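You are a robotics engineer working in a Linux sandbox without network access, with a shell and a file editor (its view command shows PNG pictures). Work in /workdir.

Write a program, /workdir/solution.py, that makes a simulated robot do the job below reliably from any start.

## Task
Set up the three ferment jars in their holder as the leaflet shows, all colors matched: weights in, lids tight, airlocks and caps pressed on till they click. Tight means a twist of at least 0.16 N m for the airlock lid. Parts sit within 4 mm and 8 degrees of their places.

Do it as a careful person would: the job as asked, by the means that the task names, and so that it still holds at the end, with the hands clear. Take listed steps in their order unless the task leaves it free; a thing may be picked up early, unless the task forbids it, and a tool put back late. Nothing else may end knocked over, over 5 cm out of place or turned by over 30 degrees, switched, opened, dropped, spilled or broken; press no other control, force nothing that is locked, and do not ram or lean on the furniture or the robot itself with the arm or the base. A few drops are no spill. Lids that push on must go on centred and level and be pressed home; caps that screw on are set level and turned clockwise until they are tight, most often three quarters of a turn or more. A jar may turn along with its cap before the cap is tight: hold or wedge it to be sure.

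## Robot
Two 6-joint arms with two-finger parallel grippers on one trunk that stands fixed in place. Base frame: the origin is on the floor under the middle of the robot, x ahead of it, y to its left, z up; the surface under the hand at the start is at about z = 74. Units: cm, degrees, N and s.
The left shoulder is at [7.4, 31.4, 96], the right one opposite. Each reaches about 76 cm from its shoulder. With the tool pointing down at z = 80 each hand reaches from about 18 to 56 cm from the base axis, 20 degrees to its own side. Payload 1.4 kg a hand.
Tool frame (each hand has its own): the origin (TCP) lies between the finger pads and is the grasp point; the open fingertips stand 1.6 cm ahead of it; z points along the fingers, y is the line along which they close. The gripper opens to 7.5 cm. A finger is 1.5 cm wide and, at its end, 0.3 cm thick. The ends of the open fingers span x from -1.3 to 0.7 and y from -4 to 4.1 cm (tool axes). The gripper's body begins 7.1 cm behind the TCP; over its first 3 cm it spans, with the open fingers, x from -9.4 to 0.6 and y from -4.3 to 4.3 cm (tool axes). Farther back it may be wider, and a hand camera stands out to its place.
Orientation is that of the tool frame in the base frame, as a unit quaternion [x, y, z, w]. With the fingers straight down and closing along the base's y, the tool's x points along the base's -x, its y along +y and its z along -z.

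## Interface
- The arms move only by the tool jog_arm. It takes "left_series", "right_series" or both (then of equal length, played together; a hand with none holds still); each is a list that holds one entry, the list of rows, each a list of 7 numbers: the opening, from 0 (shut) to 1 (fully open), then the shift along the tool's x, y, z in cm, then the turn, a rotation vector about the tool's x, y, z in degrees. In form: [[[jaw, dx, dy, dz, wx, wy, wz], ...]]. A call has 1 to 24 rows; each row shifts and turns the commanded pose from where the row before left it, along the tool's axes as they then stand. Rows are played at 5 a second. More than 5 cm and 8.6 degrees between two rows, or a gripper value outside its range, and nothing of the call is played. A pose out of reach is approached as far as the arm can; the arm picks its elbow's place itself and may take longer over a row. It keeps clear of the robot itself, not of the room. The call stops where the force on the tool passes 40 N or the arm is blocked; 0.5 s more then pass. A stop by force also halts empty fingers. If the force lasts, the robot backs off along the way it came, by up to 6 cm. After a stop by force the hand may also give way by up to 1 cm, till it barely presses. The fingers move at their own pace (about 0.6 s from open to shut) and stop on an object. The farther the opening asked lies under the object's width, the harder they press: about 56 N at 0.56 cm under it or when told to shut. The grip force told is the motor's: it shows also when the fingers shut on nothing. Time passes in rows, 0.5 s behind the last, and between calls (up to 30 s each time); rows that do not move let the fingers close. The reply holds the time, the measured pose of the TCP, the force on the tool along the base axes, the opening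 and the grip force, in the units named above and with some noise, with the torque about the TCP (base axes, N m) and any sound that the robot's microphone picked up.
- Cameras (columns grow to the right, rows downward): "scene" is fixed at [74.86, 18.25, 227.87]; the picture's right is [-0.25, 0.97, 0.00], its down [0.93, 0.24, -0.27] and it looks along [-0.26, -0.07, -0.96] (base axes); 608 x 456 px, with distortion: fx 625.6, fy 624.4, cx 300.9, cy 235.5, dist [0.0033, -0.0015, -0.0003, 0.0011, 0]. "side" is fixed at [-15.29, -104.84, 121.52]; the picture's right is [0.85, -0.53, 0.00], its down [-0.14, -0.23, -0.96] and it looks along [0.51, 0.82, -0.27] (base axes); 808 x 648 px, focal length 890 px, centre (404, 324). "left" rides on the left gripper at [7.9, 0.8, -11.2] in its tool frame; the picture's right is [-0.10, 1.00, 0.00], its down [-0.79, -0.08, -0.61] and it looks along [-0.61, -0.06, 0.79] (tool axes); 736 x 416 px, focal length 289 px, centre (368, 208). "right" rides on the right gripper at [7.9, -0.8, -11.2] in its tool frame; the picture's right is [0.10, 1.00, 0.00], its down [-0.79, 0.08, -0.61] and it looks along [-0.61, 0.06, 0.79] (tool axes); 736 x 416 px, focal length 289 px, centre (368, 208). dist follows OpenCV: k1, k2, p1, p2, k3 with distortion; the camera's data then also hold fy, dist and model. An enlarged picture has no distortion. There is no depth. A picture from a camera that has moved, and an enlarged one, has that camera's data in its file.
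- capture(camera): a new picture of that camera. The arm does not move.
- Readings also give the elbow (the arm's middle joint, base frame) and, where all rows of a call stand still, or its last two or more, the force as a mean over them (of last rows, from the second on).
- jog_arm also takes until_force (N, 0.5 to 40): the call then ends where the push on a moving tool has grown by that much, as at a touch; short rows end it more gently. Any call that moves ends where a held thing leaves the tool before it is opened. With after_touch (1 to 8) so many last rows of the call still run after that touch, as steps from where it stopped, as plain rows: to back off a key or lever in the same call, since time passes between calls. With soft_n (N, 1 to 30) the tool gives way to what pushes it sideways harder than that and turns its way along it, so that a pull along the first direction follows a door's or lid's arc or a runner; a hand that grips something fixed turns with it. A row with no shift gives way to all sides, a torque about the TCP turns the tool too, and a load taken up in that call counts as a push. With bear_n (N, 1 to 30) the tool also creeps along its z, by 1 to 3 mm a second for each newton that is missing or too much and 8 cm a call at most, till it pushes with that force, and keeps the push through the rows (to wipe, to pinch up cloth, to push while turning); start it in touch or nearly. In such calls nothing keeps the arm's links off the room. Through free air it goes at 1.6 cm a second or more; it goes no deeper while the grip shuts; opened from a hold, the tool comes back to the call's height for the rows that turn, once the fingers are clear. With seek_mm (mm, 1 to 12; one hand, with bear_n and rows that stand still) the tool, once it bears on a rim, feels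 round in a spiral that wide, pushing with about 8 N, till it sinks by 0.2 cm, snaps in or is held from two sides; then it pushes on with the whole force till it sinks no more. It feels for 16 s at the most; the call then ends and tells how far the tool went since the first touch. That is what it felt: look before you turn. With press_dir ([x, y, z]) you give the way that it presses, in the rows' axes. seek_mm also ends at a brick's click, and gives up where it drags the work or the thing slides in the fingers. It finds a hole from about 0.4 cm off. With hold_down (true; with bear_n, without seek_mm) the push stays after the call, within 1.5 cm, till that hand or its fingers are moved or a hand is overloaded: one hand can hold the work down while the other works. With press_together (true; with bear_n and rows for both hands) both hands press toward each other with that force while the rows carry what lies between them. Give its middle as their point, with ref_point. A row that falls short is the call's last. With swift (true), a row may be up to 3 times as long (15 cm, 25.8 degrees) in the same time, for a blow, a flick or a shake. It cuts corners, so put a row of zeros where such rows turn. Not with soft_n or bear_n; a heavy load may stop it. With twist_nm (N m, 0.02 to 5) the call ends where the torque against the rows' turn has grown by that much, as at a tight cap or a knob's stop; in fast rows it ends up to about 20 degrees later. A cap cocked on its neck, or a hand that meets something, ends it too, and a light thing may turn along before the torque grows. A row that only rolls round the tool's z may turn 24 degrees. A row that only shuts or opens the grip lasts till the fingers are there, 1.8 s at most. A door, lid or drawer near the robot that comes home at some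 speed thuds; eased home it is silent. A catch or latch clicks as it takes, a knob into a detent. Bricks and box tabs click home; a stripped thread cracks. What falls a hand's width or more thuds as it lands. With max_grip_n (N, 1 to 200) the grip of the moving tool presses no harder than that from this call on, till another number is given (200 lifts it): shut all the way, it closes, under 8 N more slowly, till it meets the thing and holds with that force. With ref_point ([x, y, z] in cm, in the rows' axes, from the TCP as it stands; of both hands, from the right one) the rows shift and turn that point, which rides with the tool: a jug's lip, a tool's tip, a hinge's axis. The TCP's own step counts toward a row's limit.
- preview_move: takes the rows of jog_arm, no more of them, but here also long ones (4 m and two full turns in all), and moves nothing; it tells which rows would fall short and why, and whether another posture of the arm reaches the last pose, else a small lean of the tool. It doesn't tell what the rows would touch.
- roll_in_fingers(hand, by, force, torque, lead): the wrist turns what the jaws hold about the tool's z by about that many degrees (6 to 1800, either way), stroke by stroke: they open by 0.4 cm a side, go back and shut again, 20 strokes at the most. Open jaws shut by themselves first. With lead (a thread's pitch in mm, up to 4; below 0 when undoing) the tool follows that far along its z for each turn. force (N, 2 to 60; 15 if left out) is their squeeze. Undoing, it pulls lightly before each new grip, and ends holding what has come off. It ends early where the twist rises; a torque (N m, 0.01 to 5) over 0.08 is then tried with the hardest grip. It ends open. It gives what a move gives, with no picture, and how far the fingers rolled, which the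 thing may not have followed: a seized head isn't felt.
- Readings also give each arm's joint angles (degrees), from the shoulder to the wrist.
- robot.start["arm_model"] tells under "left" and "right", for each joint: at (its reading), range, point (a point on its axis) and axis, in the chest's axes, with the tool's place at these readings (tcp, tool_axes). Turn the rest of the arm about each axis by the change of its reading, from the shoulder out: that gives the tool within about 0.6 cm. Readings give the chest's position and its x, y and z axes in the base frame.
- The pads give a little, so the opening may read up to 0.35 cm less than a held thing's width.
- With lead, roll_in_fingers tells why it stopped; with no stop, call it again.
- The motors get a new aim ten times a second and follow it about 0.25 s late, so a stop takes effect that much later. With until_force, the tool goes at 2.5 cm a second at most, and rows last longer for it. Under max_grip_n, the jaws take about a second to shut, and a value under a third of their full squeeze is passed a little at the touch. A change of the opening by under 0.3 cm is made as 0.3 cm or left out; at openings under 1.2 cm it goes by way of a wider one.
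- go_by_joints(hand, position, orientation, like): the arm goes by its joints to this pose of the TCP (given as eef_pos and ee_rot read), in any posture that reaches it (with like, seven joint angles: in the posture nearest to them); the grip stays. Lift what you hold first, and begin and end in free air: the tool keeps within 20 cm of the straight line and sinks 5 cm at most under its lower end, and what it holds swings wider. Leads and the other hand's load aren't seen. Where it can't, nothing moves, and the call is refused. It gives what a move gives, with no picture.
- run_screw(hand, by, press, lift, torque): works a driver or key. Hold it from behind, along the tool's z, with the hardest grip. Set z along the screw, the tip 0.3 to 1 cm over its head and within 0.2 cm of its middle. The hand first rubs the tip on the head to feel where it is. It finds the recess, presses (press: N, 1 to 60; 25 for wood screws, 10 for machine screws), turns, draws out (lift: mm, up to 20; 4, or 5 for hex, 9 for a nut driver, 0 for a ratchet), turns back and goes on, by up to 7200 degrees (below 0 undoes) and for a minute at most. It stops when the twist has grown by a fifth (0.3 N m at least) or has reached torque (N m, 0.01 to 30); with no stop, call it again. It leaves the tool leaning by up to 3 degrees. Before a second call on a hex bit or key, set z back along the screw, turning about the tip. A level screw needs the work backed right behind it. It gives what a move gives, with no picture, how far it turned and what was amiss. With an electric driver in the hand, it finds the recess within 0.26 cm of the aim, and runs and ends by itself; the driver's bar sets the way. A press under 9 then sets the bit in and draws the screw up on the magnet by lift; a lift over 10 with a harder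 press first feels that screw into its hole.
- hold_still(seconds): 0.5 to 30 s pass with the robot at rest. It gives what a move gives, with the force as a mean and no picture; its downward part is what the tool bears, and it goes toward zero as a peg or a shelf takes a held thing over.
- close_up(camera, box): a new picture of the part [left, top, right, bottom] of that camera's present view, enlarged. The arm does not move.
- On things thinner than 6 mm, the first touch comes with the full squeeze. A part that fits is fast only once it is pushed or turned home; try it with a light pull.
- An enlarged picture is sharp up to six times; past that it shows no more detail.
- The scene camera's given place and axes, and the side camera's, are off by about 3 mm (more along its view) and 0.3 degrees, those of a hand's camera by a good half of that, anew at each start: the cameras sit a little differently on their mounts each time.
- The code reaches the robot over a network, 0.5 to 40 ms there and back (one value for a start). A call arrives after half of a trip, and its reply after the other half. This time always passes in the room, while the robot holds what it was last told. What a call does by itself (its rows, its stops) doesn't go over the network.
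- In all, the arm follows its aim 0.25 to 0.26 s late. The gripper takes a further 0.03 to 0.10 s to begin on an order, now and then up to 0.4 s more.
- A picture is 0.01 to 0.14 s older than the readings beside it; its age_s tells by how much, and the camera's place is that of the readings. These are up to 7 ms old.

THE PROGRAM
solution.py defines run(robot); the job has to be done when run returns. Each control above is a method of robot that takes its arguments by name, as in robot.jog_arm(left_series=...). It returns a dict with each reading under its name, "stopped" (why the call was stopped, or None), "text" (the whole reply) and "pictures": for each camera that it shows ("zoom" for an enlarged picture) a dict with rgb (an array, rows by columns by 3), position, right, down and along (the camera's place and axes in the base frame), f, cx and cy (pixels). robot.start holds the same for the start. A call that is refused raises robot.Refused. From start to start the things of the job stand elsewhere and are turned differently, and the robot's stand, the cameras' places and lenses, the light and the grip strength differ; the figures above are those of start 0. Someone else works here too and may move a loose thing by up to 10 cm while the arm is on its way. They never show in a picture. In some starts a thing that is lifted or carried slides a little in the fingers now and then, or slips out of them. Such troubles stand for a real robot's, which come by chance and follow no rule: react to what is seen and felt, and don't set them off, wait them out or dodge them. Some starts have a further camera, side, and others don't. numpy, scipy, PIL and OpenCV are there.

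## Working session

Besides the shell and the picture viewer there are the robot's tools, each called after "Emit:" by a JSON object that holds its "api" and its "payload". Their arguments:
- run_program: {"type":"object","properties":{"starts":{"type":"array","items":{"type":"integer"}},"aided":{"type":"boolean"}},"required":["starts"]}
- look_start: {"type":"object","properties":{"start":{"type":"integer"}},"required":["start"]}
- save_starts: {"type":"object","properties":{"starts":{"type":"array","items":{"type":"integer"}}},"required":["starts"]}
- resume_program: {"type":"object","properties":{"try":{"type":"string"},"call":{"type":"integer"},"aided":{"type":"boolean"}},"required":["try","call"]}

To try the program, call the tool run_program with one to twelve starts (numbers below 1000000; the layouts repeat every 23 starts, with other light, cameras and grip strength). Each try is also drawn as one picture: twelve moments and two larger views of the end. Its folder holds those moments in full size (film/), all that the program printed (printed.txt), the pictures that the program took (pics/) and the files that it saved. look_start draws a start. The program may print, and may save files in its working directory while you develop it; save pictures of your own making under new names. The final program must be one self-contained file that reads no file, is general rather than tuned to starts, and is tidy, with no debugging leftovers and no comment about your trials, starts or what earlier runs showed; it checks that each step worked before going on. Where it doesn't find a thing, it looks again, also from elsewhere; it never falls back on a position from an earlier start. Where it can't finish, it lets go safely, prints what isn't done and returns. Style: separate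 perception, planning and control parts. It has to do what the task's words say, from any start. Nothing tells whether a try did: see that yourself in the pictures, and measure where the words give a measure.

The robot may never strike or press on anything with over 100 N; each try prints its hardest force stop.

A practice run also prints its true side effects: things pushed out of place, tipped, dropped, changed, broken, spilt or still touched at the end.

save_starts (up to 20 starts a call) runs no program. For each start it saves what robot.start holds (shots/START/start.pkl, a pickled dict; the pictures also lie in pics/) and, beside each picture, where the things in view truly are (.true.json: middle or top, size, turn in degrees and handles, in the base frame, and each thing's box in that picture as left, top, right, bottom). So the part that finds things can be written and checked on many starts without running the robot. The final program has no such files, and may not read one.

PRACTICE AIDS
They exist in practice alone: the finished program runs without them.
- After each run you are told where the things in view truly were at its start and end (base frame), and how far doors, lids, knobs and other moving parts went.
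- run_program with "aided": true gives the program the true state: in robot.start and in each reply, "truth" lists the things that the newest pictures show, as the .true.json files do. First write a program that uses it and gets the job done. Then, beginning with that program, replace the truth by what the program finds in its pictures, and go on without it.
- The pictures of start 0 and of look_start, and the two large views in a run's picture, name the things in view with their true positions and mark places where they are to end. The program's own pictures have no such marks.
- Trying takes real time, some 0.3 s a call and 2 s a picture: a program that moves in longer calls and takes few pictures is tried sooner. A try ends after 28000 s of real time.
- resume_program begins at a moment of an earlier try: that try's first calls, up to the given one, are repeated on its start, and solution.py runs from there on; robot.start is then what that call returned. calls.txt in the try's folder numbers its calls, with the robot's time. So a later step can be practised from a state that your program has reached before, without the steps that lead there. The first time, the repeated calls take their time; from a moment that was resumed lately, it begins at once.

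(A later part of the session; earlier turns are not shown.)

```bash
cd /workdir; ./L 024_start113 235 275; echo ======; ./L 024_start115 225 300 'twist|settle'
```

```text
[237 313s] lower h=-0.09 lateral [-0.11 0.14] F [0.7 -1.9 3.2]
[241 316s] look 105 follow_boards holder x1 score 0.55 len 262 surp 4.3 [-0.01 -0.15 0.12] [-0.3 -0.1 -0.3]
[241 316s] look 106 follow_boards parts tray x1 score 0.77 len 76 surp 0.8 [0.07 -0.07 -0.05] [0.1 -0.1 -0.1]
[241 316s] look 107 follow_boards jar tray x1 score 0.82 len 45 surp 1.7 [0.09 -0.09 0.13] [0.1 -0.2 -0.]
[241 316s] post_spotter right
[242 316s] look 108 view_seat jar x1 score 0.47 len 58 surp 0.7 [0.05 -0.11 -0.] [-0.3 -0.2 -0.2]
[243 316s] look 109 view_seat jar x1 score 0.57 len 52 surp 0.8 [0.02 0.29 -0.01] [-0. 0.1 0.2]
[243 316s] look 110 confirm weight x2 score 0.47 len 38 surp 0.3 [0. 0.13 0.03] [0.4 -0.1 0.]
[243 316s] confirm weight est [0. 0.13 0.03] lean 0.4 TRUE [0. 0.1 0.05] tilt 0/0
[243 316s] CHECKPOINT green lid
[243 316s] HOLD green lid right h1.1 t50 at [51.91 -37.63 74.83]
[246 327s] look 111 follow_boards holder x1 score 0.57 len 200 surp 4.1 [0.19 -0.04 -0.07] [-0.1 0.2 -0.7]
[246 327s] look 112 follow_boards parts tray x1 score 0.67 len 44 surp 1.5 [0.04 -0.14 -0.08] [-0.1 -0. -0.2]
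[247 327s] look 113 inspect lid x1 score 0.63 len 24 surp 1.7 [0.34 -0.02 -0.09] [-3.6 1.4 0.]
[251 331s] look 114 inspect lid x1 score 0.61 len 22 surp 0.1 [0.02 0.03 0.09] [0. 0.1 -0.]
[251 331s] centre_fingers green lid shift [0.02 0.03 0.09] miss [-0.09 0.09 -0.06] turn 0.1 q [-17. 39. 120. -21. 65. -27.]
[252 334s] shut green lid w 5.68 grip 27.0 est-true [0.33 0.38 0.03] tilt 1/0
[256 340s] look 115 follow_boards holder x1 score 0.35 len 73 surp 8.8 [0.12 0.17 0.33] [0.3 0.1 0.2]
[256 340s] look 116 follow_boards holder x1 score 0.36 len 71 surp 9.1 [0.06 -0.44 0.32] [0.4 0. 3.7]
[256 340s] PRINT green lid: the holder has moved
[257 342s] SURVEY missing []
[261 342s] look 117 follow_boards holder x1 score 0.67 len 422 surp 0.6 [-0.16 -0.03 -0.05] [0. 0.1 0.2]
[261 342s] look 118 follow_boards holder x1 score 0.66 len 295 surp 0.2 [-0.01 -0. -0.02] [-0. 0. -0.]
[261 342s] look 119 follow_boards holder x1 score 0.75 len 171 surp 0.4 [-0.02 0.04 0.] [0. -0. -0.]
[261 342s] look 120 follow_boards jar tray x1 score 0.86 len 103 surp 0.2 [0.03 0.08 0.01] [0. -0. -0.1]
[261 342s] look 121 follow_boards parts tray x1 score 0.71 len 86 surp 0.8 [-0.11 0.1 -0.01] [0. 0. 0.1]
[261 342s] look 122 follow_boards jar tray x1 score 0.85 len 67 surp 0.1 [0. -0.03 0.01] [0. 0. 0.]
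[261 342s] look 123 follow_boards parts tray x1 score 0.66 len 61 surp 0.3 [0.02 0.04 -0.02] [0. -0. -0.]
[261 342s] look 124 follow_boards holder x1 score 0.32 len 48 surp 18.6 [0.33 0.18 0.39] [0.2 -0.2 -0.]
[263 346s] look 125 follow_boards holder x1 score 0.38 len 71 surp 12.2 [0.23 0.15 0.37] [0.3 -0. 0.2]
[263 346s] look 126 follow_boards holder x1 score 0.32 len 73 surp 5.9 [0.39 0.42 0.3] [0.2 0.1 -1.]
[263 346s] PRINT green lid: the holder has moved
[264 349s] SURVEY missing []
[268 349s] look 127 follow_boards holder x1 score 0.67 len 426 surp 0.2 [0. -0. -0.03] [0. 0. -0.]
[268 349s] look 128 follow_boards holder x1 score 0.67 len 300 surp 0.2 [0. -0.02 -0.01] [-0. 0. 0.]
[268 349s] look 129 follow_boards holder x1 score 0.74 len 170 surp 0.3 [-0.01 0.03 -0.] [0. -0. -0.]
[268 349s] look 130 follow_boards jar tray x1 score 0.86 len 103 surp 0.0 [0. 0.02 0.01] [0. -0. -0.]
[268 349s] look 131 follow_boards parts tray x1 score 0.71 len 85 surp 0.0 [-0.02 -0. 0.01] [-0. 0. -0.]
[268 349s] look 132 follow_boards jar tray x1 score 0.85 len 67 surp 0.1 [-0. -0.03 0.01] [-0. 0. 0.]
[268 349s] look 133 follow_boards parts tray x1 score 0.66 len 59 surp 0.2 [0.02 0.03 -0.01] [0. -0. 0.]
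[268 349s] look 134 follow_boards holder x1 score 0.29 len 48 surp 18.4 [0.31 0.13 0.41] [0.2 -0.2 -0.]
[270 352s] look 135 follow_boards holder x1 score 0.38 len 73 surp 9.1 [0.21 0.11 0.31] [0.2 -0. 0.2]
[270 352s] look 136 follow_boards holder x1 score 0.34 len 76 surp 3.9 [0.44 0.47 0.21] [0.3 0.1 -1.3]
[270 352s] PRINT green lid: the holder has moved
[271 354s] SURVEY missing []
[275 354s] look 137 follow_boards holder x1 score 0.68 len 422 surp 0.1 [0. 0. -0.02] [0. 0. -0.]
[275 354s] look 138 follow_boards holder x1 score 0.66 len 296 surp 0.2 [0. -0.01 -0.02] [-0. 0. 0.]
[275 354s] look 139 follow_boards holder x1 score 0.74 len 166 surp 0.3 [-0.02 0.04 -0.] [0. 0. -0.]
[275 354s] look 140 follow_boards jar tray x1 score 0.86 len 103 surp 0.0 [0. 0.02 0.01] [0. -0. -0.]
[275 354s] look 141 follow_boards parts tray x1 score 0.71 len 86 surp 0.0 [-0.01 -0.02 0.01] [-0. 0. -0.]
[275 354s] look 142 follow_boards jar tray x1 score 0.85 len 67 surp 0.1 [-0. -0.03 0.01] [-0. 0. 0.]
[275 354s] look 143 follow_boards parts tray x1 score 0.66 len 61 surp 0.2 [0.01 0.02 -0.01] [0. -0. 0.]
[275 354s] look 144 follow_boards holder x1 score 0.31 len 48 surp 19.6 [0.33 0.15 0.41] [0.2 -0.2 -0.]
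======
[229 308s] lower h=-0.06 lateral [-0.16 0.11] F [-0.9 1.6 4.6]
[233 312s] look 105 follow_boards holder x1 score 0.59 len 260 surp 3.2 [-0.04 -0.07 0.03] [0.1 0.3 -0.3]
[233 312s] look 106 follow_boards jar tray x1 score 0.84 len 64 surp 0.6 [-0.02 0.01 -0.06] [-0.1 -0.1 0.1]
[233 312s] look 107 follow_boards parts tray x1 score 0.75 len 39 surp 3.2 [0.14 -0.18 0.01] [-0.1 0.1 0.6]
[233 312s] post_spotter right
[234 312s] look 108 view_seat jar x1 score 0.57 len 58 surp 0.4 [0.03 -0.03 -0.04] [-0.1 0. 0.5]
[235 312s] look 109 view_seat jar x1 score 0.54 len 52 surp 1.4 [-0.08 0.2 -0.12] [0.2 0.2 -0.1]
[235 312s] look 110 confirm weight x2 score 0.45 len 40 surp 0.3 [-0.05 0.12 0.04] [0.4 0. -0.]
[235 312s] confirm weight est [-0.05 0.12 0.04] lean 0.4 TRUE [0. 0.1 0.05] tilt 0/0
[235 312s] CHECKPOINT orange lid
[235 312s] HOLD orange lid left h1.1 t45 at [48.82 -16.04 74.99]
[240 326s] look 111 inspect lid x1 score 0.18 len 24 surp 7.2 [0.68 -0.28 0.37] [4.7 -2. 0.1]
[240 326s] look 112 inspect lid x1 score 0.18 len 25 surp 5.0 [-0.55 -0.82 0.67] [0.8 -5. 0.6]
[240 326s] PRINT orange lid: the orange lid is not where it was
[242 331s] look 113 follow_boards holder x1 score 0.51 len 269 surp 2.5 [0.09 0.02 0.1] [-0.2 -0.1 -0.3]
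[244 338s] look 114 follow_boards holder x1 score 0.29 len 114 surp 7.9 [-0.05 0.29 -0.11] [0.1 0.1 0.9]
[244 338s] look 115 follow_boards holder x1 score 0.29 len 111 surp 1.3 [-0.06 0.18 -0.09] [0.1 0. 1.3]
[244 338s] post_spotter right
[245 338s] look 116 view_seat jar x1 score 0.65 len 45 surp 0.7 [-0.04 -0.04 0.07] [0.1 -0. -0.5]
[246 338s] look 117 view_seat jar x1 score 0.55 len 25 surp 0.9 [-0.38 0.05 -0.01] [0.2 0.1 0.1]
[246 338s] look 118 confirm lid x2 score 0.10 len 57 surp 12.2 [0.11 -0.38 -1.23] [-0.9 -1.4 -0.]
[246 338s] look 119 confirm lid x2 score 0.21 len 49 surp 18.8 [-0.63 0.92 -2.4] [3.7 -0.6 0.]
[246 338s] confirm orange lid est [-0.63 0.92 -1.8] lean 3.7 TRUE [-2.3 -25.9 -9.1] tilt 0/0
[246 338s] HOLD orange lid left h1.1 t15 at [49.89 22.06 82.18]
[249 349s] look 120 follow_boards holder x1 score 0.55 len 315 surp 1.3 [0.01 -0.07 0.08] [0.1 0.1 0.2]
[250 349s] look 121 inspect lid x1 score 0.24 len 30 surp 0.9 [-0.07 0.21 -0.15] [-1.8 -1. -0.1]
[250 349s] look 122 inspect lid x1 score 0.25 len 32 surp 3.1 [-0.39 0.41 -0.02] [-3.7 -10. -0.7]
[250 349s] PRINT orange lid: the orange lid is not where it was
[252 353s] look 123 follow_boards holder x1 score 0.50 len 273 surp 2.4 [-0.02 0.03 0.11] [-0.2 -0. -0.2]
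[254 359s] look 124 follow_boards holder x1 score 0.29 len 113 surp 5.2 [-0.24 0.05 -0.] [0.1 0. 0.9]
[254 359s] look 125 follow_boards holder x1 score 0.30 len 112 surp 0.4 [-0.24 -0.1 0.04] [0.1 0.1 1.5]
[254 359s] post_spotter right
[255 359s] look 126 view_seat jar x1 score 0.65 len 45 surp 0.4 [-0.04 -0.03 0.02] [-0. -0. -0.6]
[256 359s] look 127 view_seat jar x1 score 0.54 len 25 surp 1.0 [-0.39 0.08 0.04] [0.2 0.1 0.1]
[256 359s] look 128 confirm lid x2 score 0.13 len 57 surp 13.8 [-0.13 -0.38 -1.24] [3.5 3.9 -0.]
[256 359s] look 129 confirm lid x2 score 0.20 len 49 surp 18.5 [-0.68 0.89 -2.34] [4.5 -1.1 -0.]
[256 359s] confirm orange lid est [-0.68 0.89 -1.74] lean 4.7 TRUE [-2.3 -25.9 -9.1] tilt 0/0
[256 359s] SURVEY missing ['orange lid']
[275 393s] look 130 follow_boards holder x1 score 0.59 len 501 surp 2.1 [-0.16 0.06 0.] [0.1 -0.1 0.1]
[275 393s] look 131 follow_boards holder x1 score 0.56 len 274 surp 0.8 [0.01 0.04 0.04] [0.1 -0. -0.]
[275 393s] look 132 follow_boards holder x1 score 0.68 len 105 surp 0.5 [0.04 -0.02 -0.02] [-0. 0. -0.]
[275 393s] look 133 follow_boards jar tray x1 score 0.80 len 98 surp 0.1 [-0.02 -0.07 -0.02] [-0. 0. 0.]
[275 393s] look 134 follow_boards parts tray x1 score 0.69 len 97 surp 0.5 [0.09 0.12 0.] [0. 0. 0.2]
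[275 393s] look 135 follow_boards parts tray x1 score 0.65 len 79 surp 0.5 [0.03 0.05 0.] [0. 0. 0.]
[275 393s] look 136 follow_boards jar tray x1 score 0.82 len 42 surp 0.1 [-0.03 0. 0.01] [0. 0. 0.]
[275 393s] look 137 follow_boards holder x1 score 0.49 len 399 surp 2.3 [0.08 0.05 0.09] [0. 0.1 0.]
[275 393s] look 138 follow_boards holder x1 score 0.50 len 395 surp 4.0 [0.09 0.02 -0.1] [-0.1 0.2 0.1]
[275 393s] look 139 follow_boards holder x1 score 0.58 len 318 surp 6.9 [-0.12 -0.1 -0.05] [0. 0.5 -0.1]
[275 393s] look 140 follow_boards holder x1 score 0.59 len 191 surp 5.4 [0.15 -0.04 -0.05] [-0.1 0.2 -0.]
[275 393s] look 141 follow_boards holder x1 score 0.60 len 120 surp 3.1 [-0.15 0. -0.06] [0.2 0.1 -0.2]
[275 393s] look 142 follow_boards jar tray x1 score 0.86 len 97 surp 2.4 [-0.09 -0. -0.15] [-0.1 0.2 -0.1]
[275 393s] look 143 follow_boards parts tray x1 score 0.73 len 74 surp 2.5 [-0.24 -0.14 0.05] [-0.1 0.2 -0.2]
[275 393s] look 144 follow_boards parts tray x1 score 0.73 len 75 surp 0.8 [0.05 -0.08 0.11] [-0.1 -0.1 -0.]
[275 393s] look 145 follow_boards parts tray x1 score 0.65 len 66 surp 0.5 [0.07 -0.06 0.02] [-0.1 -0.1 -0.1]
[275 393s] look 146 follow_boards parts tray x1 score 0.65 len 67 surp 1.5 [-0.06 -0.11 0.03] [-0.1 -0. 0.]
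[275 393s] look 147 follow_boards jar tray x1 score 0.65 len 64 surp 2.5 [-0.21 0.04 0.16] [0.1 -0.1 0.2]
[275 393s] look 148 follow_boards jar tray x1 score 0.87 len 55 surp 1.3 [0.04 0.12 -0.04] [0.1 -0. 0.]
[275 393s] look 149 follow_boards parts tray x1 score 0.62 len 52 surp 0.5 [0.06 0.04 -0.] [0.1 -0.1 0.1]
[275 393s] HOLD orange lid right h1.1 t50 at [52.81 -19.59 75.11]
[278 402s] look 150 inspect lid x1 score 0.48 len 23 surp 3.2 [0.02 -0.13 -0.34] [2.8 -3.4 0.]
[282 406s] look 151 inspect lid x1 score 0.62 len 17 surp 0.3 [0.14 0.1 0.09] [0.2 -0.1 0.]
[282 406s] centre_fingers orange lid shift [0.14 0.1 0.09] miss [-0.15 0.02 -0.16] turn 0.1 q [11. 38. 123. -32. 83. -8.]
[283 408s] shut orange lid w 5.67 grip 27.1 est-true [-0.18 0.3 0.05] tilt 0/0
[287 415s] look 152 follow_boards holder x1 score 0.30 len 56 surp 1.9 [0.11 0.14 0.08] [0.2 -0.1 0.2]
[287 415s] look 153 follow_boards jar tray x1 score 0.68 len 51 surp 4.8 [0.07 0.22 0.36] [0.4 -0.1 0.1]
[287 415s] look 154 follow_boards holder x1 score 0.31 len 55 surp 0.2 [0.16 -0.02 -0.01] [0.1 -0. 0.7]
[287 415s] PRINT orange lid: the holder has moved
[288 417s] SURVEY missing []
[292 417s] look 155 follow_boards holder x1 score 0.58 len 286 surp 0.2 [-0.04 0.02 -0.01] [0. -0. 0.1]
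[292 417s] look 156 follow_boards holder x1 score 0.58 len 142 surp 0.5 [-0.02 0.03 0.01] [0. -0. -0.]
[292 417s] look 157 follow_boards jar tray x1 score 0.82 len 98 surp 0.4 [0. -0.06 -0.02] [-0. 0. -0.1]
[292 417s] look 158 follow_boards parts tray x1 score 0.71 len 97 surp 0.1 [-0. 0.01 -0.] [0. 0. -0.1]
[292 417s] look 159 follow_boards holder x1 score 0.59 len 85 surp 0.6 [0.04 -0.04 -0.] [-0. 0. 0.]
[292 417s] look 160 follow_boards parts tray x1 score 0.70 len 77 surp 0.2 [0.01 0.03 -0.01] [0. 0. 0.]
[292 417s] look 161 follow_boards jar tray x1 score 0.84 len 42 surp 0.1 [-0.01 -0.02 0.01] [-0. 0. 0.]
[292 417s] look 162 follow_boards jar tray x1 score 0.71 len 44 surp 3.6 [-0.01 0.16 0.22] [0.3 -0.1 0.1]
[294 421s] look 163 follow_boards holder x1 score 0.36 len 75 surp 4.1 [0.17 0.13 0.09] [0.1 0. 0.3]
[294 421s] look 164 follow_boards jar tray x1 score 0.65 len 49 surp 6.5 [0.02 0.19 0.32] [0.4 -0.1 0.1]
[294 421s] look 165 follow_boards holder x1 score 0.37 len 75 surp 0.7 [0.19 0.05 0.07] [0. 0.1 0.6]
[296 428s] look 166 follow_boards holder x1 score 0.60 len 308 surp 5.1 [-0.18 -0.18 -0.04] [-0. 0.1 -0.8]
[296 428s] post_spotter left
[297 428s] look 167 view_seat jar x1 score 0.38 len 43 surp 1.4 [0.04 0.15 0.02] [0.2 -0.6 0.2]
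[297 428s] look 168 view_seat jar x1 score 0.38 len 43 surp 0.6 [0.05 0.15 0.02] [0.3 -0.7 0.2]
[298 428s] look 169 view_seat jar x1 score 0.63 len 51 surp 0.7 [-0.06 -0.18 -0.04] [0.1 -0.1 -0.2]
[298 428s] look 170 measure_held lid x2 score 0.48 len 31 surp 0.2 [-0.06 -0.04 0.01] [-0.8 0.3 0.]
[298 428s] line_up est [-0.09 -0.24 2.38] lean 1.8 TRUE [-0.1 -0.3 2.4] tilt 0/0
```

```bash
cd /workdir; cat showlook.py; cat tools.py; ls runs/024_start113 runs/024_start113/pics | head -40; cat src/b_shapes.py
```

```text
import sys; sys.path.insert(0,'/workdir')
from tools import *
from lib import *
np.set_printoptions(precision=2,suppress=True,linewidth=200)
def looks(run):
    import glob
    f=open(glob.glob(f'/workdir/runs/{run}/looks.pkl')[0],'rb'); out={}
    while True:
        try: r=pickle.load(f); out[r['n']]=r
        except (EOFError,pickle.UnpicklingError): return out
def shape_of(k): return SHAPES[k] if isinstance(k,str) else gripper_shape(k)
def view_of(r,k=0):
    r=r['views'][k] if 'views' in r else r
    v=View(dict(rgb=cv2.imdecode(r['png'],1),f=r['focal'][0],cx=r['centre'][0]+.5,cy=r['centre'][1]+.5),r['camera'],[(shape_of(k),T) for k,T in r['blockers']]); return v
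def body_of(r):
    g=Group([]); g.members=[(SHAPES[k],T) for k,T in r['members']]; return g
def overlay(L,ns,raw=False,k=0):
    img=None
    for n,c in zip(ns,((0,255,255),(255,255,0),(255,0,255))):
        r=L[n]; v=view_of(r,min(k,len(r.get('views',[0]))-1)); img=v.rgb.copy() if img is None else img
        if not raw: img=draw(v,[(body_of(r),r['T'])],img,c,spacing=max(0.06,3/v.scale(r['T'][:3,3])))
    cv2.putText(img,'%s %s'%(ns,r['tag']),(4,16),0,.5,(255,255,255),1); return img
if __name__=='__main__':
    L=looks(sys.argv[1]); ims=[overlay(L,[int(x) for x in a.rstrip('rs').split('+')],'r' in a,int('s' in a)) for a in sys.argv[2:]]
    mosaic(ims,2,'/workdir/tmp/a.png')
import pickle, json, numpy as np, cv2
from PIL import Image
def load(s): return pickle.load(open(f'/workdir/shots/{s}/start.pkl','rb'))
def truth(s):
    import glob
    out={}
    for f in glob.glob(f'/workdir/shots/{s}/pics/*.true.json'):
        for t in json.load(open(f))['things']:
            out[(t['name'],tuple(t['centre']))]=t
    return list(out.values())
def mosaic(imgs, cols, name):
    h=max(i.shape[0] for i in imgs); w=max(i.shape[1] for i in imgs)
    rows=(len(imgs)+cols-1)//cols
    M=np.zeros((rows*h,cols*w,3),np.uint8)
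    for k,i in enumerate(imgs):
        M[(k//cols)*h:(k//cols)*h+i.shape[0],(k%cols)*w:(k%cols)*w+i.shape[1]]=i
    Image.fromarray(M).save(name)
def rectify(pic,X,half,ppc=60,ex=None,ey=None,grid=1.0):
    """view of a plane through X (default: vertical, facing the camera) with a cm grid"""
    X=np.array(X,float)
    if ex is None:
        d=X-pic['position']; ex=np.cross(d,[0,0,1]); ex/=np.linalg.norm(ex); ey=np.array([0,0,-1.])
    a=np.arange(-half[0]*ppc,half[0]*ppc)/ppc; b=np.arange(-half[1]*ppc,half[1]*ppc)/ppc
    P=X+a[None,:,None]*ex+b[:,None,None]*ey-pic['position']; z=P@pic['along']
    u=pic['f']*(P@pic['right'])/z+pic['cx']; v=pic['f']*(P@pic['down'])/z+pic['cy']
    im=cv2.remap(pic['rgb'],u.astype('f4'),v.astype('f4'),cv2.INTER_CUBIC)
    if grid:
        for i in np.arange(-int(half[0]/grid),int(half[0]/grid)+1)*grid:
            for j in np.arange(-int(half[1]/grid),int(half[1]/grid)+1)*grid:
                cv2.circle(im,(int((i+half[0])*ppc),int((j+half[1])*ppc)),2 if i==0 or j==0 else 1,(0,255,255),-1)
    return im
def draw(view,bodies,img=None,col=(0,255,255),k=1,spacing=0.15):
    import lib
    if img is None: img=cv2.resize(view.rgb,None,fx=k,fy=k,interpolation=cv2.INTER_CUBIC)
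    for sh,T in bodies:
        _,px,_,w=lib.seen_edges(view,sh,T,spacing)
        for p in px:
            x,y=np.round((p+.5)*k-.5).astype(int)
            if 0<=y<img.shape[0] and 0<=x<img.shape[1]: img[y,x]=col
    return img
def tpose(t):
    import lib
    R=lib.rot([0,0,np.radians(t['yaw'])]); return lib.pose(np.array(t['centre'])-[0,0,t['size'][2]/2],R)
runs/024_start113:
calls.txt
ck_138.pkl
ck_175.pkl
ck_19.pkl
ck_208.pkl
ck_243.pkl
ck_64.pkl
ck_99.pkl
dev.txt
film
film.png
looks.pkl
pics
printed.txt
solution.py

runs/024_start113/pics:
000_left.json
000_left.png
000_right.json
000_right.png
000_scene.json
000_scene.png
000_side.json
000_side.png
003_zoom.json
003_zoom.png
004_zoom.json
004_zoom.png
005_zoom.json
005_zoom.png
008_left.json
008_left.png
010_left.json
010_left.png
012_left.json
012_left.png
016_right.json
016_right.png


# ======================================================================================
# Shapes of the parts and of the gripper
# ======================================================================================

def section(z, half, corner, normals):
    """Points of a rounded square (a circle if corner == half) that face these directions."""
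    n = np.c_[np.cos(normals), np.sin(normals)]
    return np.c_[(half - corner) * np.sign(n) + corner * n, np.full(len(n), z)]


def outline(z, half, corner=None, count=48):
    angles = (np.arange(count) + 0.5) * 2 * np.pi / count
    return section(z, half, half if corner is None else corner, angles)


def rectangle(z, half_x, half_y, corner):
    points = outline(z, half_y, corner, 16)
    points[:, 0] += np.sign(points[:, 0]) * (half_x - half_y)
    return points


def box(low, high):
    return np.array(list(itertools.product(*zip(low, high))), float)


class Convex:
    """The convex hull of some points."""

    def __init__(self, points):
        self.points = np.asarray(points, float)
        planes = np.unique(ConvexHull(self.points).equations.round(5), axis=0)
        self.normals, self.offsets = planes[:, :3], planes[:, 3]
        self.centre = self.points.mean(0)
        self.radius = np.linalg.norm(self.points - self.centre, axis=1).max()

    def distance(self, points):
        """A lower bound of the distance from the hull, negative inside."""
        return (self.normals @ points.T + self.offsets[:, None]).max(0)

    def hides(self, eye, points, margin):
        """Which points have the hull, grown by margin, between themselves and the eye."""
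        rays, towards = points - eye, self.centre - eye
        hidden = (rays @ towards) ** 2 > (towards @ towards - (self.radius + 0.5) ** 2) * (rays * rays).sum(1)
        if hidden.any():
            start = self.normals @ eye + self.offsets - margin
            slope = self.normals @ rays[hidden].T + 1e-9
            t = -start[:, None] / slope
            hidden[hidden] = np.where(slope < 0, t, 0).max(0) < np.where(slope > 0, t, 1).min(0).clip(max=1)
        return hidden


def along_line(line, spacing, *more):
    """Rows of point and tangent, evenly spaced along a polyline, with more columns behind them."""
    steps = np.diff(line, axis=0)
    lengths = np.sqrt((steps * steps).sum(1))
    along = np.cumsum(lengths) - lengths
    count = max(1, int(lengths.sum() / spacing))
    at = (np.arange(count) + 0.5) * lengths.sum() / count
    index = np.searchsorted(along, at) - 1
    tangents = steps[index] / lengths[index, None]
    return np.column_stack([line[index] + tangents * (at - along[index])[:, None], tangents, np.tile(more, (count, 1))])


class Shape:
    """A rigid body: the edges that a camera can see on it, and the room that it takes up."""

    def __init__(self):
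        self.curves = []      # (closed polyline, weight, weight as an outline, slopes of the faces beside it)
        self.walls = []       # (lower rim, upper rim, normals, weight): they show as silhouettes
        self.opaque = []
        self.hulls = []
        self.paints = []      # (points, paint): convex regions of one colour

    def extent(self):
        return np.vstack([hull.points for hull in self.hulls])

    def corners(self):
        return box(self.extent.min(0), self.extent.max(0))

    def radius(self):
        return np.abs(self.extent[:, :2]).max()

    def reach(self):
        return np.linalg.norm(self.extent, axis=1).max()

    def middle(self):
        return np.array([0, 0, self.extent[:, 2].max() / 2])

    def skin(self):
        return np.vstack([surface_points(hull, 0.45) for hull in self.hulls])

    def coat(self):
        """Points on the surfaces that bear the thing's own colour."""
        return np.vstack([surface_points(Convex(points), 0.6) for points, paint in self.paints if paint == 'own'])

    def covers(self):
        """The convex regions whose colours could be taken for those of another thing."""
        return [hull.points for hull in self.opaque] if self.walls else [points for points, _ in self.paints]

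    def curve(self, points, weight=1.0, as_outline=0.0, slopes=(0.0, 0.0)):
        self.curves.append((np.asarray(points, float), weight, max(weight, as_outline), *slopes))

    def solid(self, points, opaque=True):
        self.hulls.append(Convex(points))
        if opaque:
            self.opaque.append(self.hulls[-1])

    def loft(self, sections, weight=1.0, crease=0.3, opaque=True, paint=None):
        """Adds a convex stack of sections, each (z, half width[, corner radius]).

        weight tells how clearly its outline shows, crease the same for the rims inside the outline.
        """
        sections = [(s[0], s[1], s[-1]) for s in sections]
        rises = np.diff(np.array(sections)[:, :2], axis=0)
        slopes = np.r_[-np.pi / 2, np.arctan2(-rises[:, 1], rises[:, 0]), np.pi / 2]
        for i, (s, faint) in enumerate(zip(sections, np.broadcast_to(crease, len(sections)))):
            self.curve(outline(*s), faint, weight * opaque, slopes[i:i + 2])
        angles = (np.arange(360) + 0.5) * DEG
        rims = [section(*s, angles) for s in sections]
        around = np.c_[-np.sin(angles), np.cos(angles), np.zeros(360)]
        self.walls += [(low, high, np.cross(around, high - low), weight) for low, high in zip(rims, rims[1:])]
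        self.solid(np.vstack([outline(*s, count=24) for s in sections]), opaque)
        if paint:
            self.paints.append((self.hulls[-1].points, paint))

    @functools.cache
    def creases(self, spacing):
        return np.vstack([along_line(np.vstack([line, line[:1]]), spacing, *more) for line, *more in self.curves])

    def edges(self, eye, spacing):
        """Points, tangents and weights along the edges as seen from eye, in the shape's frame."""
        rims = self.creases(spacing)
        ray, slopes = eye - rims[:, :3], rims[:, 8:]
        outward = ray[:, :1] * rims[:, 4:5] - ray[:, 1:2] * rims[:, 3:4]
        facing = np.cos(slopes) * outward + np.sin(slopes) * ray[:, 2:] > 0
        rows = [np.c_[rims[:, :6], np.where(facing[:, 0] == facing[:, 1], rims[:, 6], rims[:, 7])]]
        for low, high, normals, weight in self.walls:
            facing = (normals * (eye - low)).sum(1) > 0
            rows += [along_line(np.array([low[i], high[i]]), spacing, weight) for i in np.flatnonzero(facing != np.roll(facing, 1))]
        rows = np.vstack(rows)
        rows = rows[~self.hides(eye, rows[:, :3], -0.02)]
        return rows[:, :3], rows[:, 3:6], rows[:, 6]

    def hides(self, eye, points, margin):
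        hidden = np.zeros(len(points), bool)
        for hull in self.opaque:
            hidden |= hull.hides(eye, points, margin)
        return hidden


class Group:
    """Things that are fixed to each other, as one shape in the frame of the first."""

    def __init__(self, things):
        self.members = [(thing.shape, inv(things[0].T) @ thing.T) for thing in things]

    def edges(self, eye, spacing):
        found = []
        for shape, T in self.members:
            points, tangents, weights = shape.edges(apply(inv(T), eye), spacing)
            points, seen = apply(T, points), np.ones(len(points), bool)
            for other, O in self.members:
                if O is not T:
                    seen &= ~other.hides(apply(inv(O), eye), apply(inv(O), points), 0.03)
            found.append((points[seen], tangents[seen] @ T[:3, :3].T, weights[seen]))
        return [np.concatenate(column) for column in zip(*found)]


TABLE = 74.0
TRAY_HEIGHT = 0.8
HOLDER_SIZE = (29.0, 11.0, 1.8)
POCKET_PITCH, POCKET_OFFSET, POCKET_FLOOR, POCKET_HALF = 9.6, 1.2, 0.4, 2.98
LABEL_OFFSET = -3.86
BOARD_SIZES = {'holder': HOLDER_SIZE, 'jar tray': (20.0, 26.0, TRAY_HEIGHT), 'parts tray': (22.0, 26.0, TRAY_HEIGHT)}
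STANDS, STAND_SEAT = ((8, -9), (8, 0), (8, 9)), 1.2


def holder_shape(floor=POCKET_FLOOR, half=POCKET_HALF, pitch=POCKET_PITCH, off=POCKET_OFFSET, corner=0.76, lab=LABEL_OFFSET, lx=3.13, ly=0.96, oc=0.8):
    shape = Shape()
    x, y, top = HOLDER_SIZE[0] / 2, HOLDER_SIZE[1] / 2, HOLDER_SIZE[2]
    shape.curve(rectangle(top, x, y, oc))
    shape.curve(rectangle(0, x, y, oc), 0.3)
    for k in (-1, 0, 1):
        shape.curve(outline(top, half, corner) + (k * pitch, off, 0))
        shape.curve(outline(floor, half, corner) + (k * pitch, off, 0), 0.3)
        shape.curve(rectangle(top, lx, ly, 0.01) + (k * pitch, lab, 0), 1.5)
        shape.paints.append((shape.curves[-1][0], 'label'))
    shape.solid(box((-x + 0.3, -y, 0), (x - 0.3, off - half, top)))
    shape.solid(box((-x + 0.3, off + half, 0), (x - 0.3, y, top)))
    for left, right in ((-x, -pitch - half), (-pitch + half, -half), (half, pitch - half), (pitch + half, x)):
        shape.solid(box((left, -y + 0.3, 0), (right, y - 0.3, top)))
    return shape


def lid_shape(r=2.92, h=1.64, g=1.1, top=2.6, ch=0.15):
    shape = Shape()
    shape.loft([(0, r), (h - ch, r), (h, r - ch)], paint='own')
    shape.loft([(h, g), (top, g)], crease=0.15, paint='black')
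    return shape


def cap_shape(r=1.95, h=1.33, ch=0.15, cw=0.15):
    shape = Shape()
    shape.loft([(0, r), (h - ch, r), (h, r - cw)], paint='own')
    return shape


def weight_shape(r=2.1, h=1.2, ch=0.2, lc=0.2, k=0.7, top=2.9, kc=0.2):
    shape = Shape()
    shape.loft([(0, r - lc), (lc, r), (h - ch, r), (h, r - ch)], paint='own')
    shape.loft([(h, k), (top - kc, k), (top, k - kc)], paint='own')
    return shape


def airlock_shape(tip=0.3, taper=0.3, stem=0.5, sl=1.38, sh=0.9, cone=2.1, base=3.6, r=1.62, rt=1.6, top=7.03):
    shape = Shape()
    shape.loft([(base, rt), (top, rt)], 0.6, (0, 0.3), paint='clear')
    shape.loft([(0, tip), (taper, stem), (sl, stem)], crease=0.2, paint='own')
    shape.loft([(sl, sh), (cone, r), (base, r)], crease=(0.3, 0.5, 1), paint='own')
    return shape


def jar_shape(half=2.93, corner=1.18, b0=4.08, b1=6.1, c0=0.54, c1=7.5, ch=2.66, cc=1.09, sh=8.42, neck=2.6, n0=8.8, inner=2.41, top=10.8, gh=2.92, g0=0.1):
    shape = Shape()
    shape.loft([(b0, half, corner), (b1, half, corner)], 1.5, 1.5, paint='own')
    shape.loft([(c0, ch, cc), (c1, ch, cc)], 0.8, 0.5)
    shape.paints.append((np.vstack([outline(z, ch, cc, 16) for z in (b0, c1)]), 'own'))
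    shape.loft([(g0, gh, corner), (sh, gh, corner)], 0.4, (0.2, 0.1), opaque=False)
    shape.loft([(n0, neck), (top - 0.1, neck)], 0.7, (0.2, 0.3), opaque=False)
    shape.hulls.pop()
    for k in range(8):
        angles = (k + np.array([0, 0.5, 1])) * np.pi / 4
        shape.solid([r * level(a) + z * UP for r in (inner + 0.1, neck) for a in angles for z in (sh, top)], False)
    shape.curve(outline(top, inner), 0.2)
    return shape


def tray_shape(half_x, half_y, stands=()):
    shape = Shape()
    shape.curve(rectangle(TRAY_HEIGHT, half_x, half_y, 1.0))
    shape.curve(rectangle(0, half_x, half_y, 1.0), 0.3)
    shape.solid(np.vstack([rectangle(z, half_x, half_y, 1.0) for z in (0, TRAY_HEIGHT)]), False)
    shape.solid(np.vstack([rectangle(z, half_x, half_y, 1.0) for z in (0, TRAY_HEIGHT / 2)]))
    for x, y in stands:
        shape.curve(rectangle(2.4, 1.3, 1.3, 0.01) + (x, y, 0), 0.5)
        shape.curve(outline(2.4, 0.55) + (x, y, 0))
        shape.solid(box((x - 1.3, y - 1.3, TRAY_HEIGHT), (x + 1.3, y + 1.3, 2.4)))
        shape.paints.append((shape.hulls[-1].points, 'wood'))
    return shape


def leaflet_shape():
    """The leaflet on its easel. Its foot runs along y, and it leans back towards x."""
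    shape = Shape()
    shape.solid([(x, y, z) for x, z in ((0, 0), (15, 26), (20, 0)) for y in (-21, 21)])
    shape.curve([(0, -21, 0.1), (0, 21, 0.1), (15, 21, 26), (15, -21, 26)])
    shape.paints.append((box((0, -21, 0), (1, 21, 1)) @ [[14, 0, 24.3], [0, 1, 0], [0, 0, 0]] + (0.9, 0, 1.6), 'print'))
    return shape


@functools.lru_cache(64)
def gripper_shape(width):
    """The hand in its tool frame, with the fingers that far apart."""
    shape = Shape()
    tip = [(0.7, 1.6, 0, 0.25), (-0.9, 1.6, 0, 0.25), (0.7, -2.0, 0.1, 0.9), (-4.5, -2.0, 0.1, 0.9)]
    root = tip[2:] + [(-9.6, -4.4, 0.2, 1.6), (-9.6, -5.6, 0.2, 2.3), (0.7, -5.6, 0.2, 2.4), (0.7, -7.1, 0.2, 2.4)]
    for side in (-1, 1):
        for piece in (tip, root):
            shape.solid([(x, side * (width / 2 + y), z) for x, z, *faces in piece for y in faces])
    shape.solid(box((-9.4, -4.3, -9.5), (0.7, 4.3, -6.4)))
    shape.solid(box((-9.0, -2.9, -20.0), (-1.5, 2.9, -9.5)))
    return shape


def surface_points(hull, spacing):
    """Points all over a convex hull, about spacing apart."""
    points = []
    for a, b, c in hull.points[ConvexHull(hull.points).simplices]:
        n = int(max(np.linalg.norm(b - a), np.linalg.norm(c - a), np.linalg.norm(c - b)) / spacing * 2) + 1
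        i, j = np.triu_indices(n + 1)
        points.append(a + np.outer(i, b - a) / n + np.outer(n - j, c - a) / n)
    points = np.vstack(points)
    points = points[np.argsort(-np.linalg.norm(points - hull.centre, axis=1))]
    return points[np.unique(np.round(points / spacing) @ (1, 1e3, 1e6), return_index=True)[1]]
```

```bash
cd /workdir; python showlook.py 024_start113 115 115r 116 124; cp tmp/a.png tmp/b.png; python showlook.py 024_start115 111 114 152 154
```

```text
(no output)
```

View /workdir/tmp/b.png

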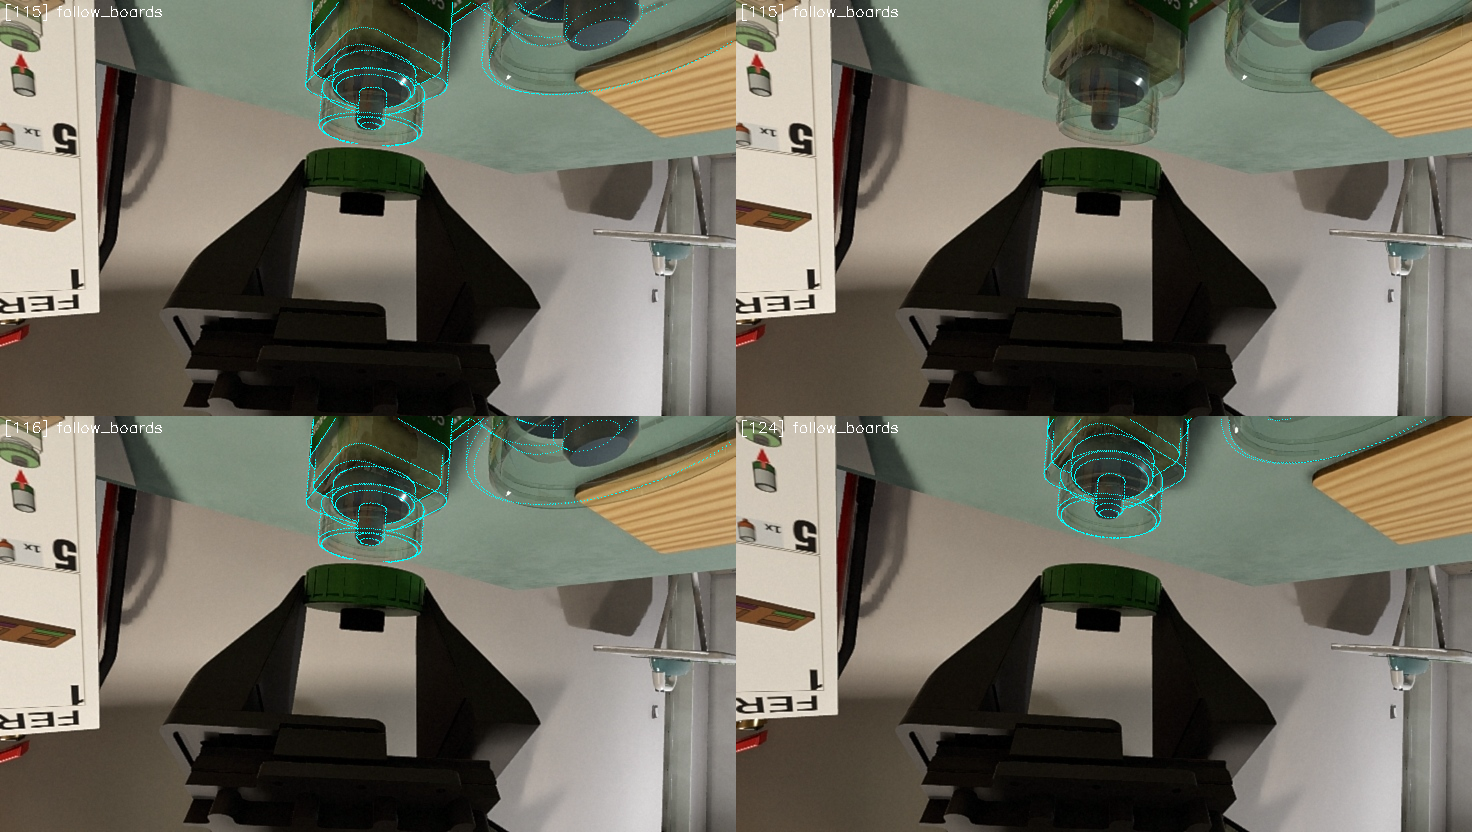

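View /workdir/tmp/a.png

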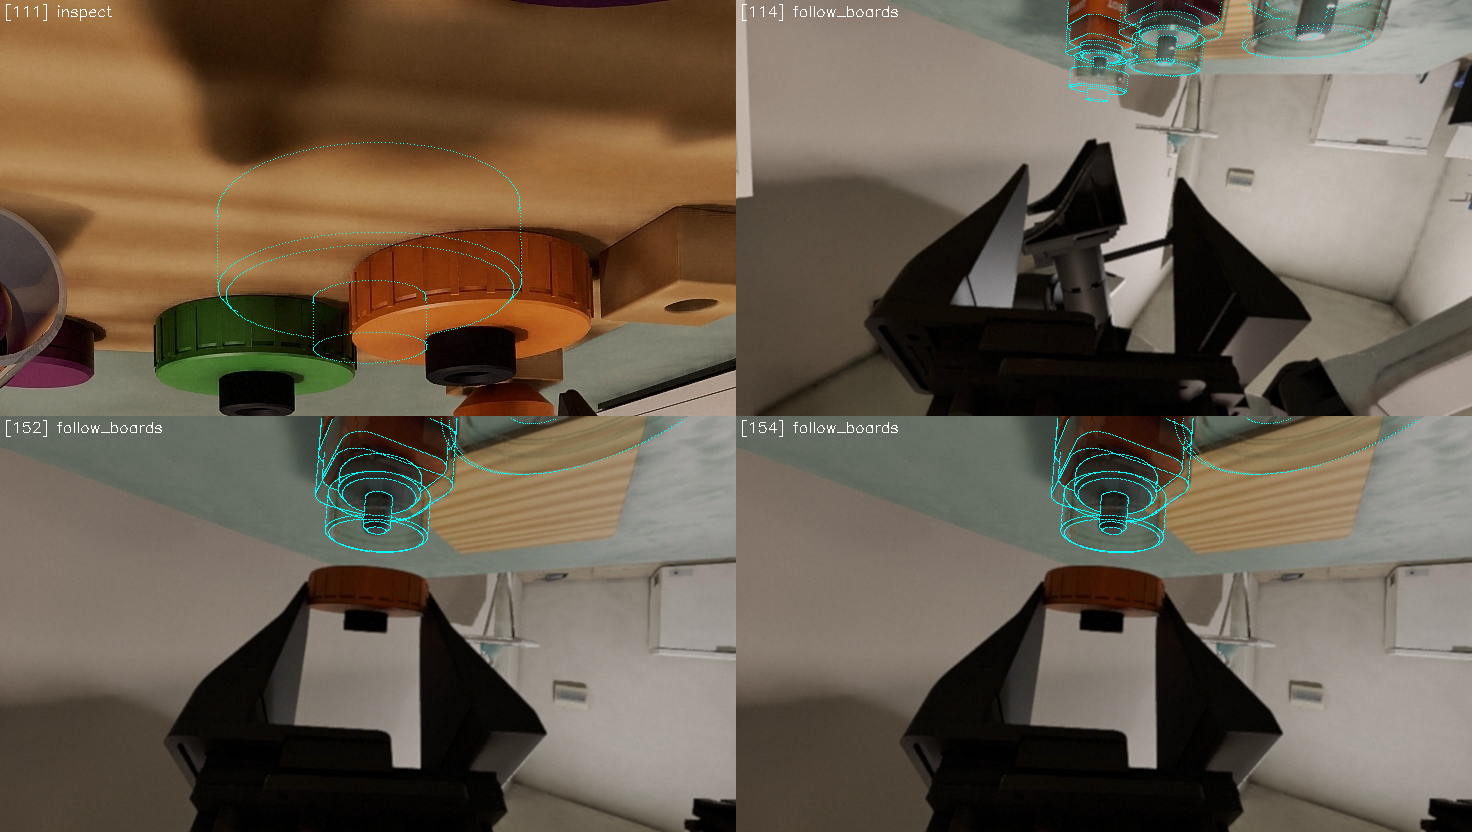

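```bash
cd /workdir; ./L 024_start119 60 112 'follow_boards'; echo =====; ./L 024_start114 104 150 'follow_boards'; sed -n 70,78p runs/024_start119/calls.txt | cut -c1-200; ls runs/024_start119/pics | grep png | sed -n 20,50p | tr '\n' ' '
```

```text
[60 78s] look 18 view_seat holder x1 score 0.48 len 140 surp 1.8 [-0.11 -0.06 0.18] [0.2 -0.2 0.1]
[60 78s] look 19 confirm jar x2 score 0.43 len 86 surp 0.0 [-0. -0.02 0.01] [-0.4 -0.1 -0.3]
[60 78s] confirm orange jar est [-0. -0.02 0.01] lean 0.4 TRUE [-0.06 0.07 -0.] tilt 0/0
[60 78s] CHECKPOINT purple jar
[60 78s] HOLD purple jar left h9.8 t35 at [59.95 31.43 74.84]
[64 87s] look 22 inspect jar x1 score 0.59 len 53 surp 0.9 [0.34 -0.06 -0.06] [-0.5 -1.1 -0.3]
[70 92s] look 23 inspect jar x1 score 0.63 len 61 surp 0.0 [-0.07 0.02 -0.02] [0. -0.1 0.2]
[70 92s] centre_fingers purple jar shift [-0.07 0.02 -0.02] miss [0.14 -0.08 -0.11] turn 0.3 q [-4. 44. 76. 28. 76. -16.]
[71 94s] shut purple jar w 5.04 grip 33.5 est-true [0.32 0.05 -0.04] tilt 1/0
[74 99s] ODD jog_arm {'stopped': 'stopped in row 5 (left hand): the held thing left the tool; the commanded pose is now the measured one', 'stopped in row 5 (left hand)': 'the held thing lef
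[74 99s] PRINT purple jar: stopped in row 5 (left hand): the held thing left the tool; the commanded pose is now the measured one
[84 114s] post_spotter right
[85 114s] look 27 view_seat holder x1 score 0.30 len 206 surp 0.9 [-0.09 -0.03 0.05] [0.2 0. -0.2]
[85 114s] look 28 view_seat holder x1 score 0.30 len 203 surp 1.8 [-0.07 -0.01 0.08] [0.3 0.6 -0.6]
[86 114s] look 29 view_seat holder x1 score 0.44 len 223 surp 0.9 [-0.07 0.01 0.01] [0.2 0.2 0.3]
[86 114s] look 30 confirm jar x2 score 0.17 len 115 surp 8.8 [-0.52 0.47 -0.25] [-0.1 3. 0.4]
[86 114s] look 31 confirm jar x2 score 0.16 len 118 surp 6.2 [-0.67 0.14 -0.6] [6. -10.3 1.6]
[86 114s] confirm purple jar est [-0.52 0.47 -0.25] lean 3.0 TRUE [5.42 6.6 -1.6] tilt 74/0
[86 114s] SURVEY missing ['purple jar']
[105 149s] HOLD purple jar left h9.8 t21 at [58.85 22.43 73.85]
[108 157s] look 54 inspect jar x1 score 0.20 len 72 surp 9.6 [-0.09 0.34 -0.4] [-1.6 -9.2 7.6]
[108 157s] look 55 inspect jar x1 score 0.22 len 62 surp 7.0 [-0.71 0.38 -0.69] [-0.8 14.2 9.4]
[108 157s] PRINT purple jar: the purple jar is not where it was
[112 168s] post_spotter right
=====
[104 131s] post_spotter right
[105 131s] look 37 view_seat holder x1 score 0.53 len 137 surp 4.9 [-0.01 0.06 -0.09] [-0.8 0.3 0.1]
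[106 131s] look 38 view_seat holder x1 score 0.62 len 118 surp 9.1 [0.1 -0.51 0.28] [-0.3 -0.3 -0.1]
[106 131s] look 39 confirm jar x2 score 0.53 len 94 surp 0.0 [-0. 0.02 0.03] [0. 0.1 -0.2]
[106 131s] confirm purple jar est [-0. 0.02 0.03] lean 0.1 TRUE [0.18 0.1 -0.] tilt 0/0
[106 131s] CHECKPOINT orange jar
[106 131s] HOLD orange jar left h9.8 t35 at [59.62 46.08 74.89]
[110 143s] look 40 inspect jar x1 score 0.50 len 64 surp 0.9 [0.26 0.21 -0.01] [0.8 -0.4 3.5]
[114 147s] look 41 inspect jar x1 score 0.53 len 69 surp 0.1 [0.08 -0.02 -0.03] [0.2 -0.1 0.]
[114 147s] centre_fingers orange jar shift [0.07 -0.04 -0.03] miss [-0. 0.04 0.08] turn 0.1 q [-17. 51. 64. 33. 94. 8.]
[115 150s] shut orange jar w 5.02 grip 35.2 est-true [0.14 -0.53 0.06] tilt 1/0
[118 154s] ODD jog_arm {'stopped': 'stopped in row 4 (left hand): the held thing left the tool; the commanded pose is now the measured one', 'stopped in row 4 (left hand)': 'the held thing l
[118 154s] PRINT orange jar: stopped in row 4 (left hand): the held thing left the tool; the commanded pose is now the measured one
[129 173s] post_spotter right
[130 173s] look 45 view_seat holder x1 score 0.30 len 163 surp 4.1 [-0.12 0.05 -0.01] [-0.6 0.5 0.1]
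[130 173s] look 46 view_seat holder x1 score 0.32 len 162 surp 3.4 [-0.13 -0. -0.14] [-0.7 1. -0.1]
[131 173s] look 47 view_seat holder x1 score 0.43 len 83 surp 3.0 [0.01 -0.14 0.02] [0. 0.4 0.5]
[131 173s] look 48 confirm jar x2 score 0.15 len 103 surp 7.3 [0.43 0.09 -0.73] [-3.1 2.2 0.3]
[131 173s] look 49 confirm jar x2 score 0.19 len 108 surp 10.5 [0.34 0.31 -2.03] [-4.9 4.8 -1.2]
[131 173s] confirm orange jar est [0.43 0.09 -0.73] lean 3.8 TRUE [9.78 0.27 -0.] tilt 0/0
[131 173s] SURVEY missing ['orange jar']
70 92.0 s close_up
71 94.5 s jog_arm
72 95.3 s jog_arm
73 96.4 s jog_arm
74 99.1 s jog_arm
75 100.0 s jog_arm
76 101.1 s jog_arm
77 102.7 s jog_arm
78 103.6 s jog_arm
040_zoom.png 042_zoom.png 043_zoom.png 048_zoom.png 049_zoom.png 057_zoom.png 058_zoom.png 068_left.png 069_zoom.png 070_zoom.png 074_left.png 075_zoom.png 082_zoom.png 097_left.png 100_right.png 101_zoom.png 102_zoom.png 106_zoom.png 107_zoom.png 108_zoom.png 111_left.png 113_left.png 115_left.png 119_right.png 121_right.png 123_right.png 128_left.png 129_zoom.png 131_left.png 134_right.png 135_zoom.png 
```

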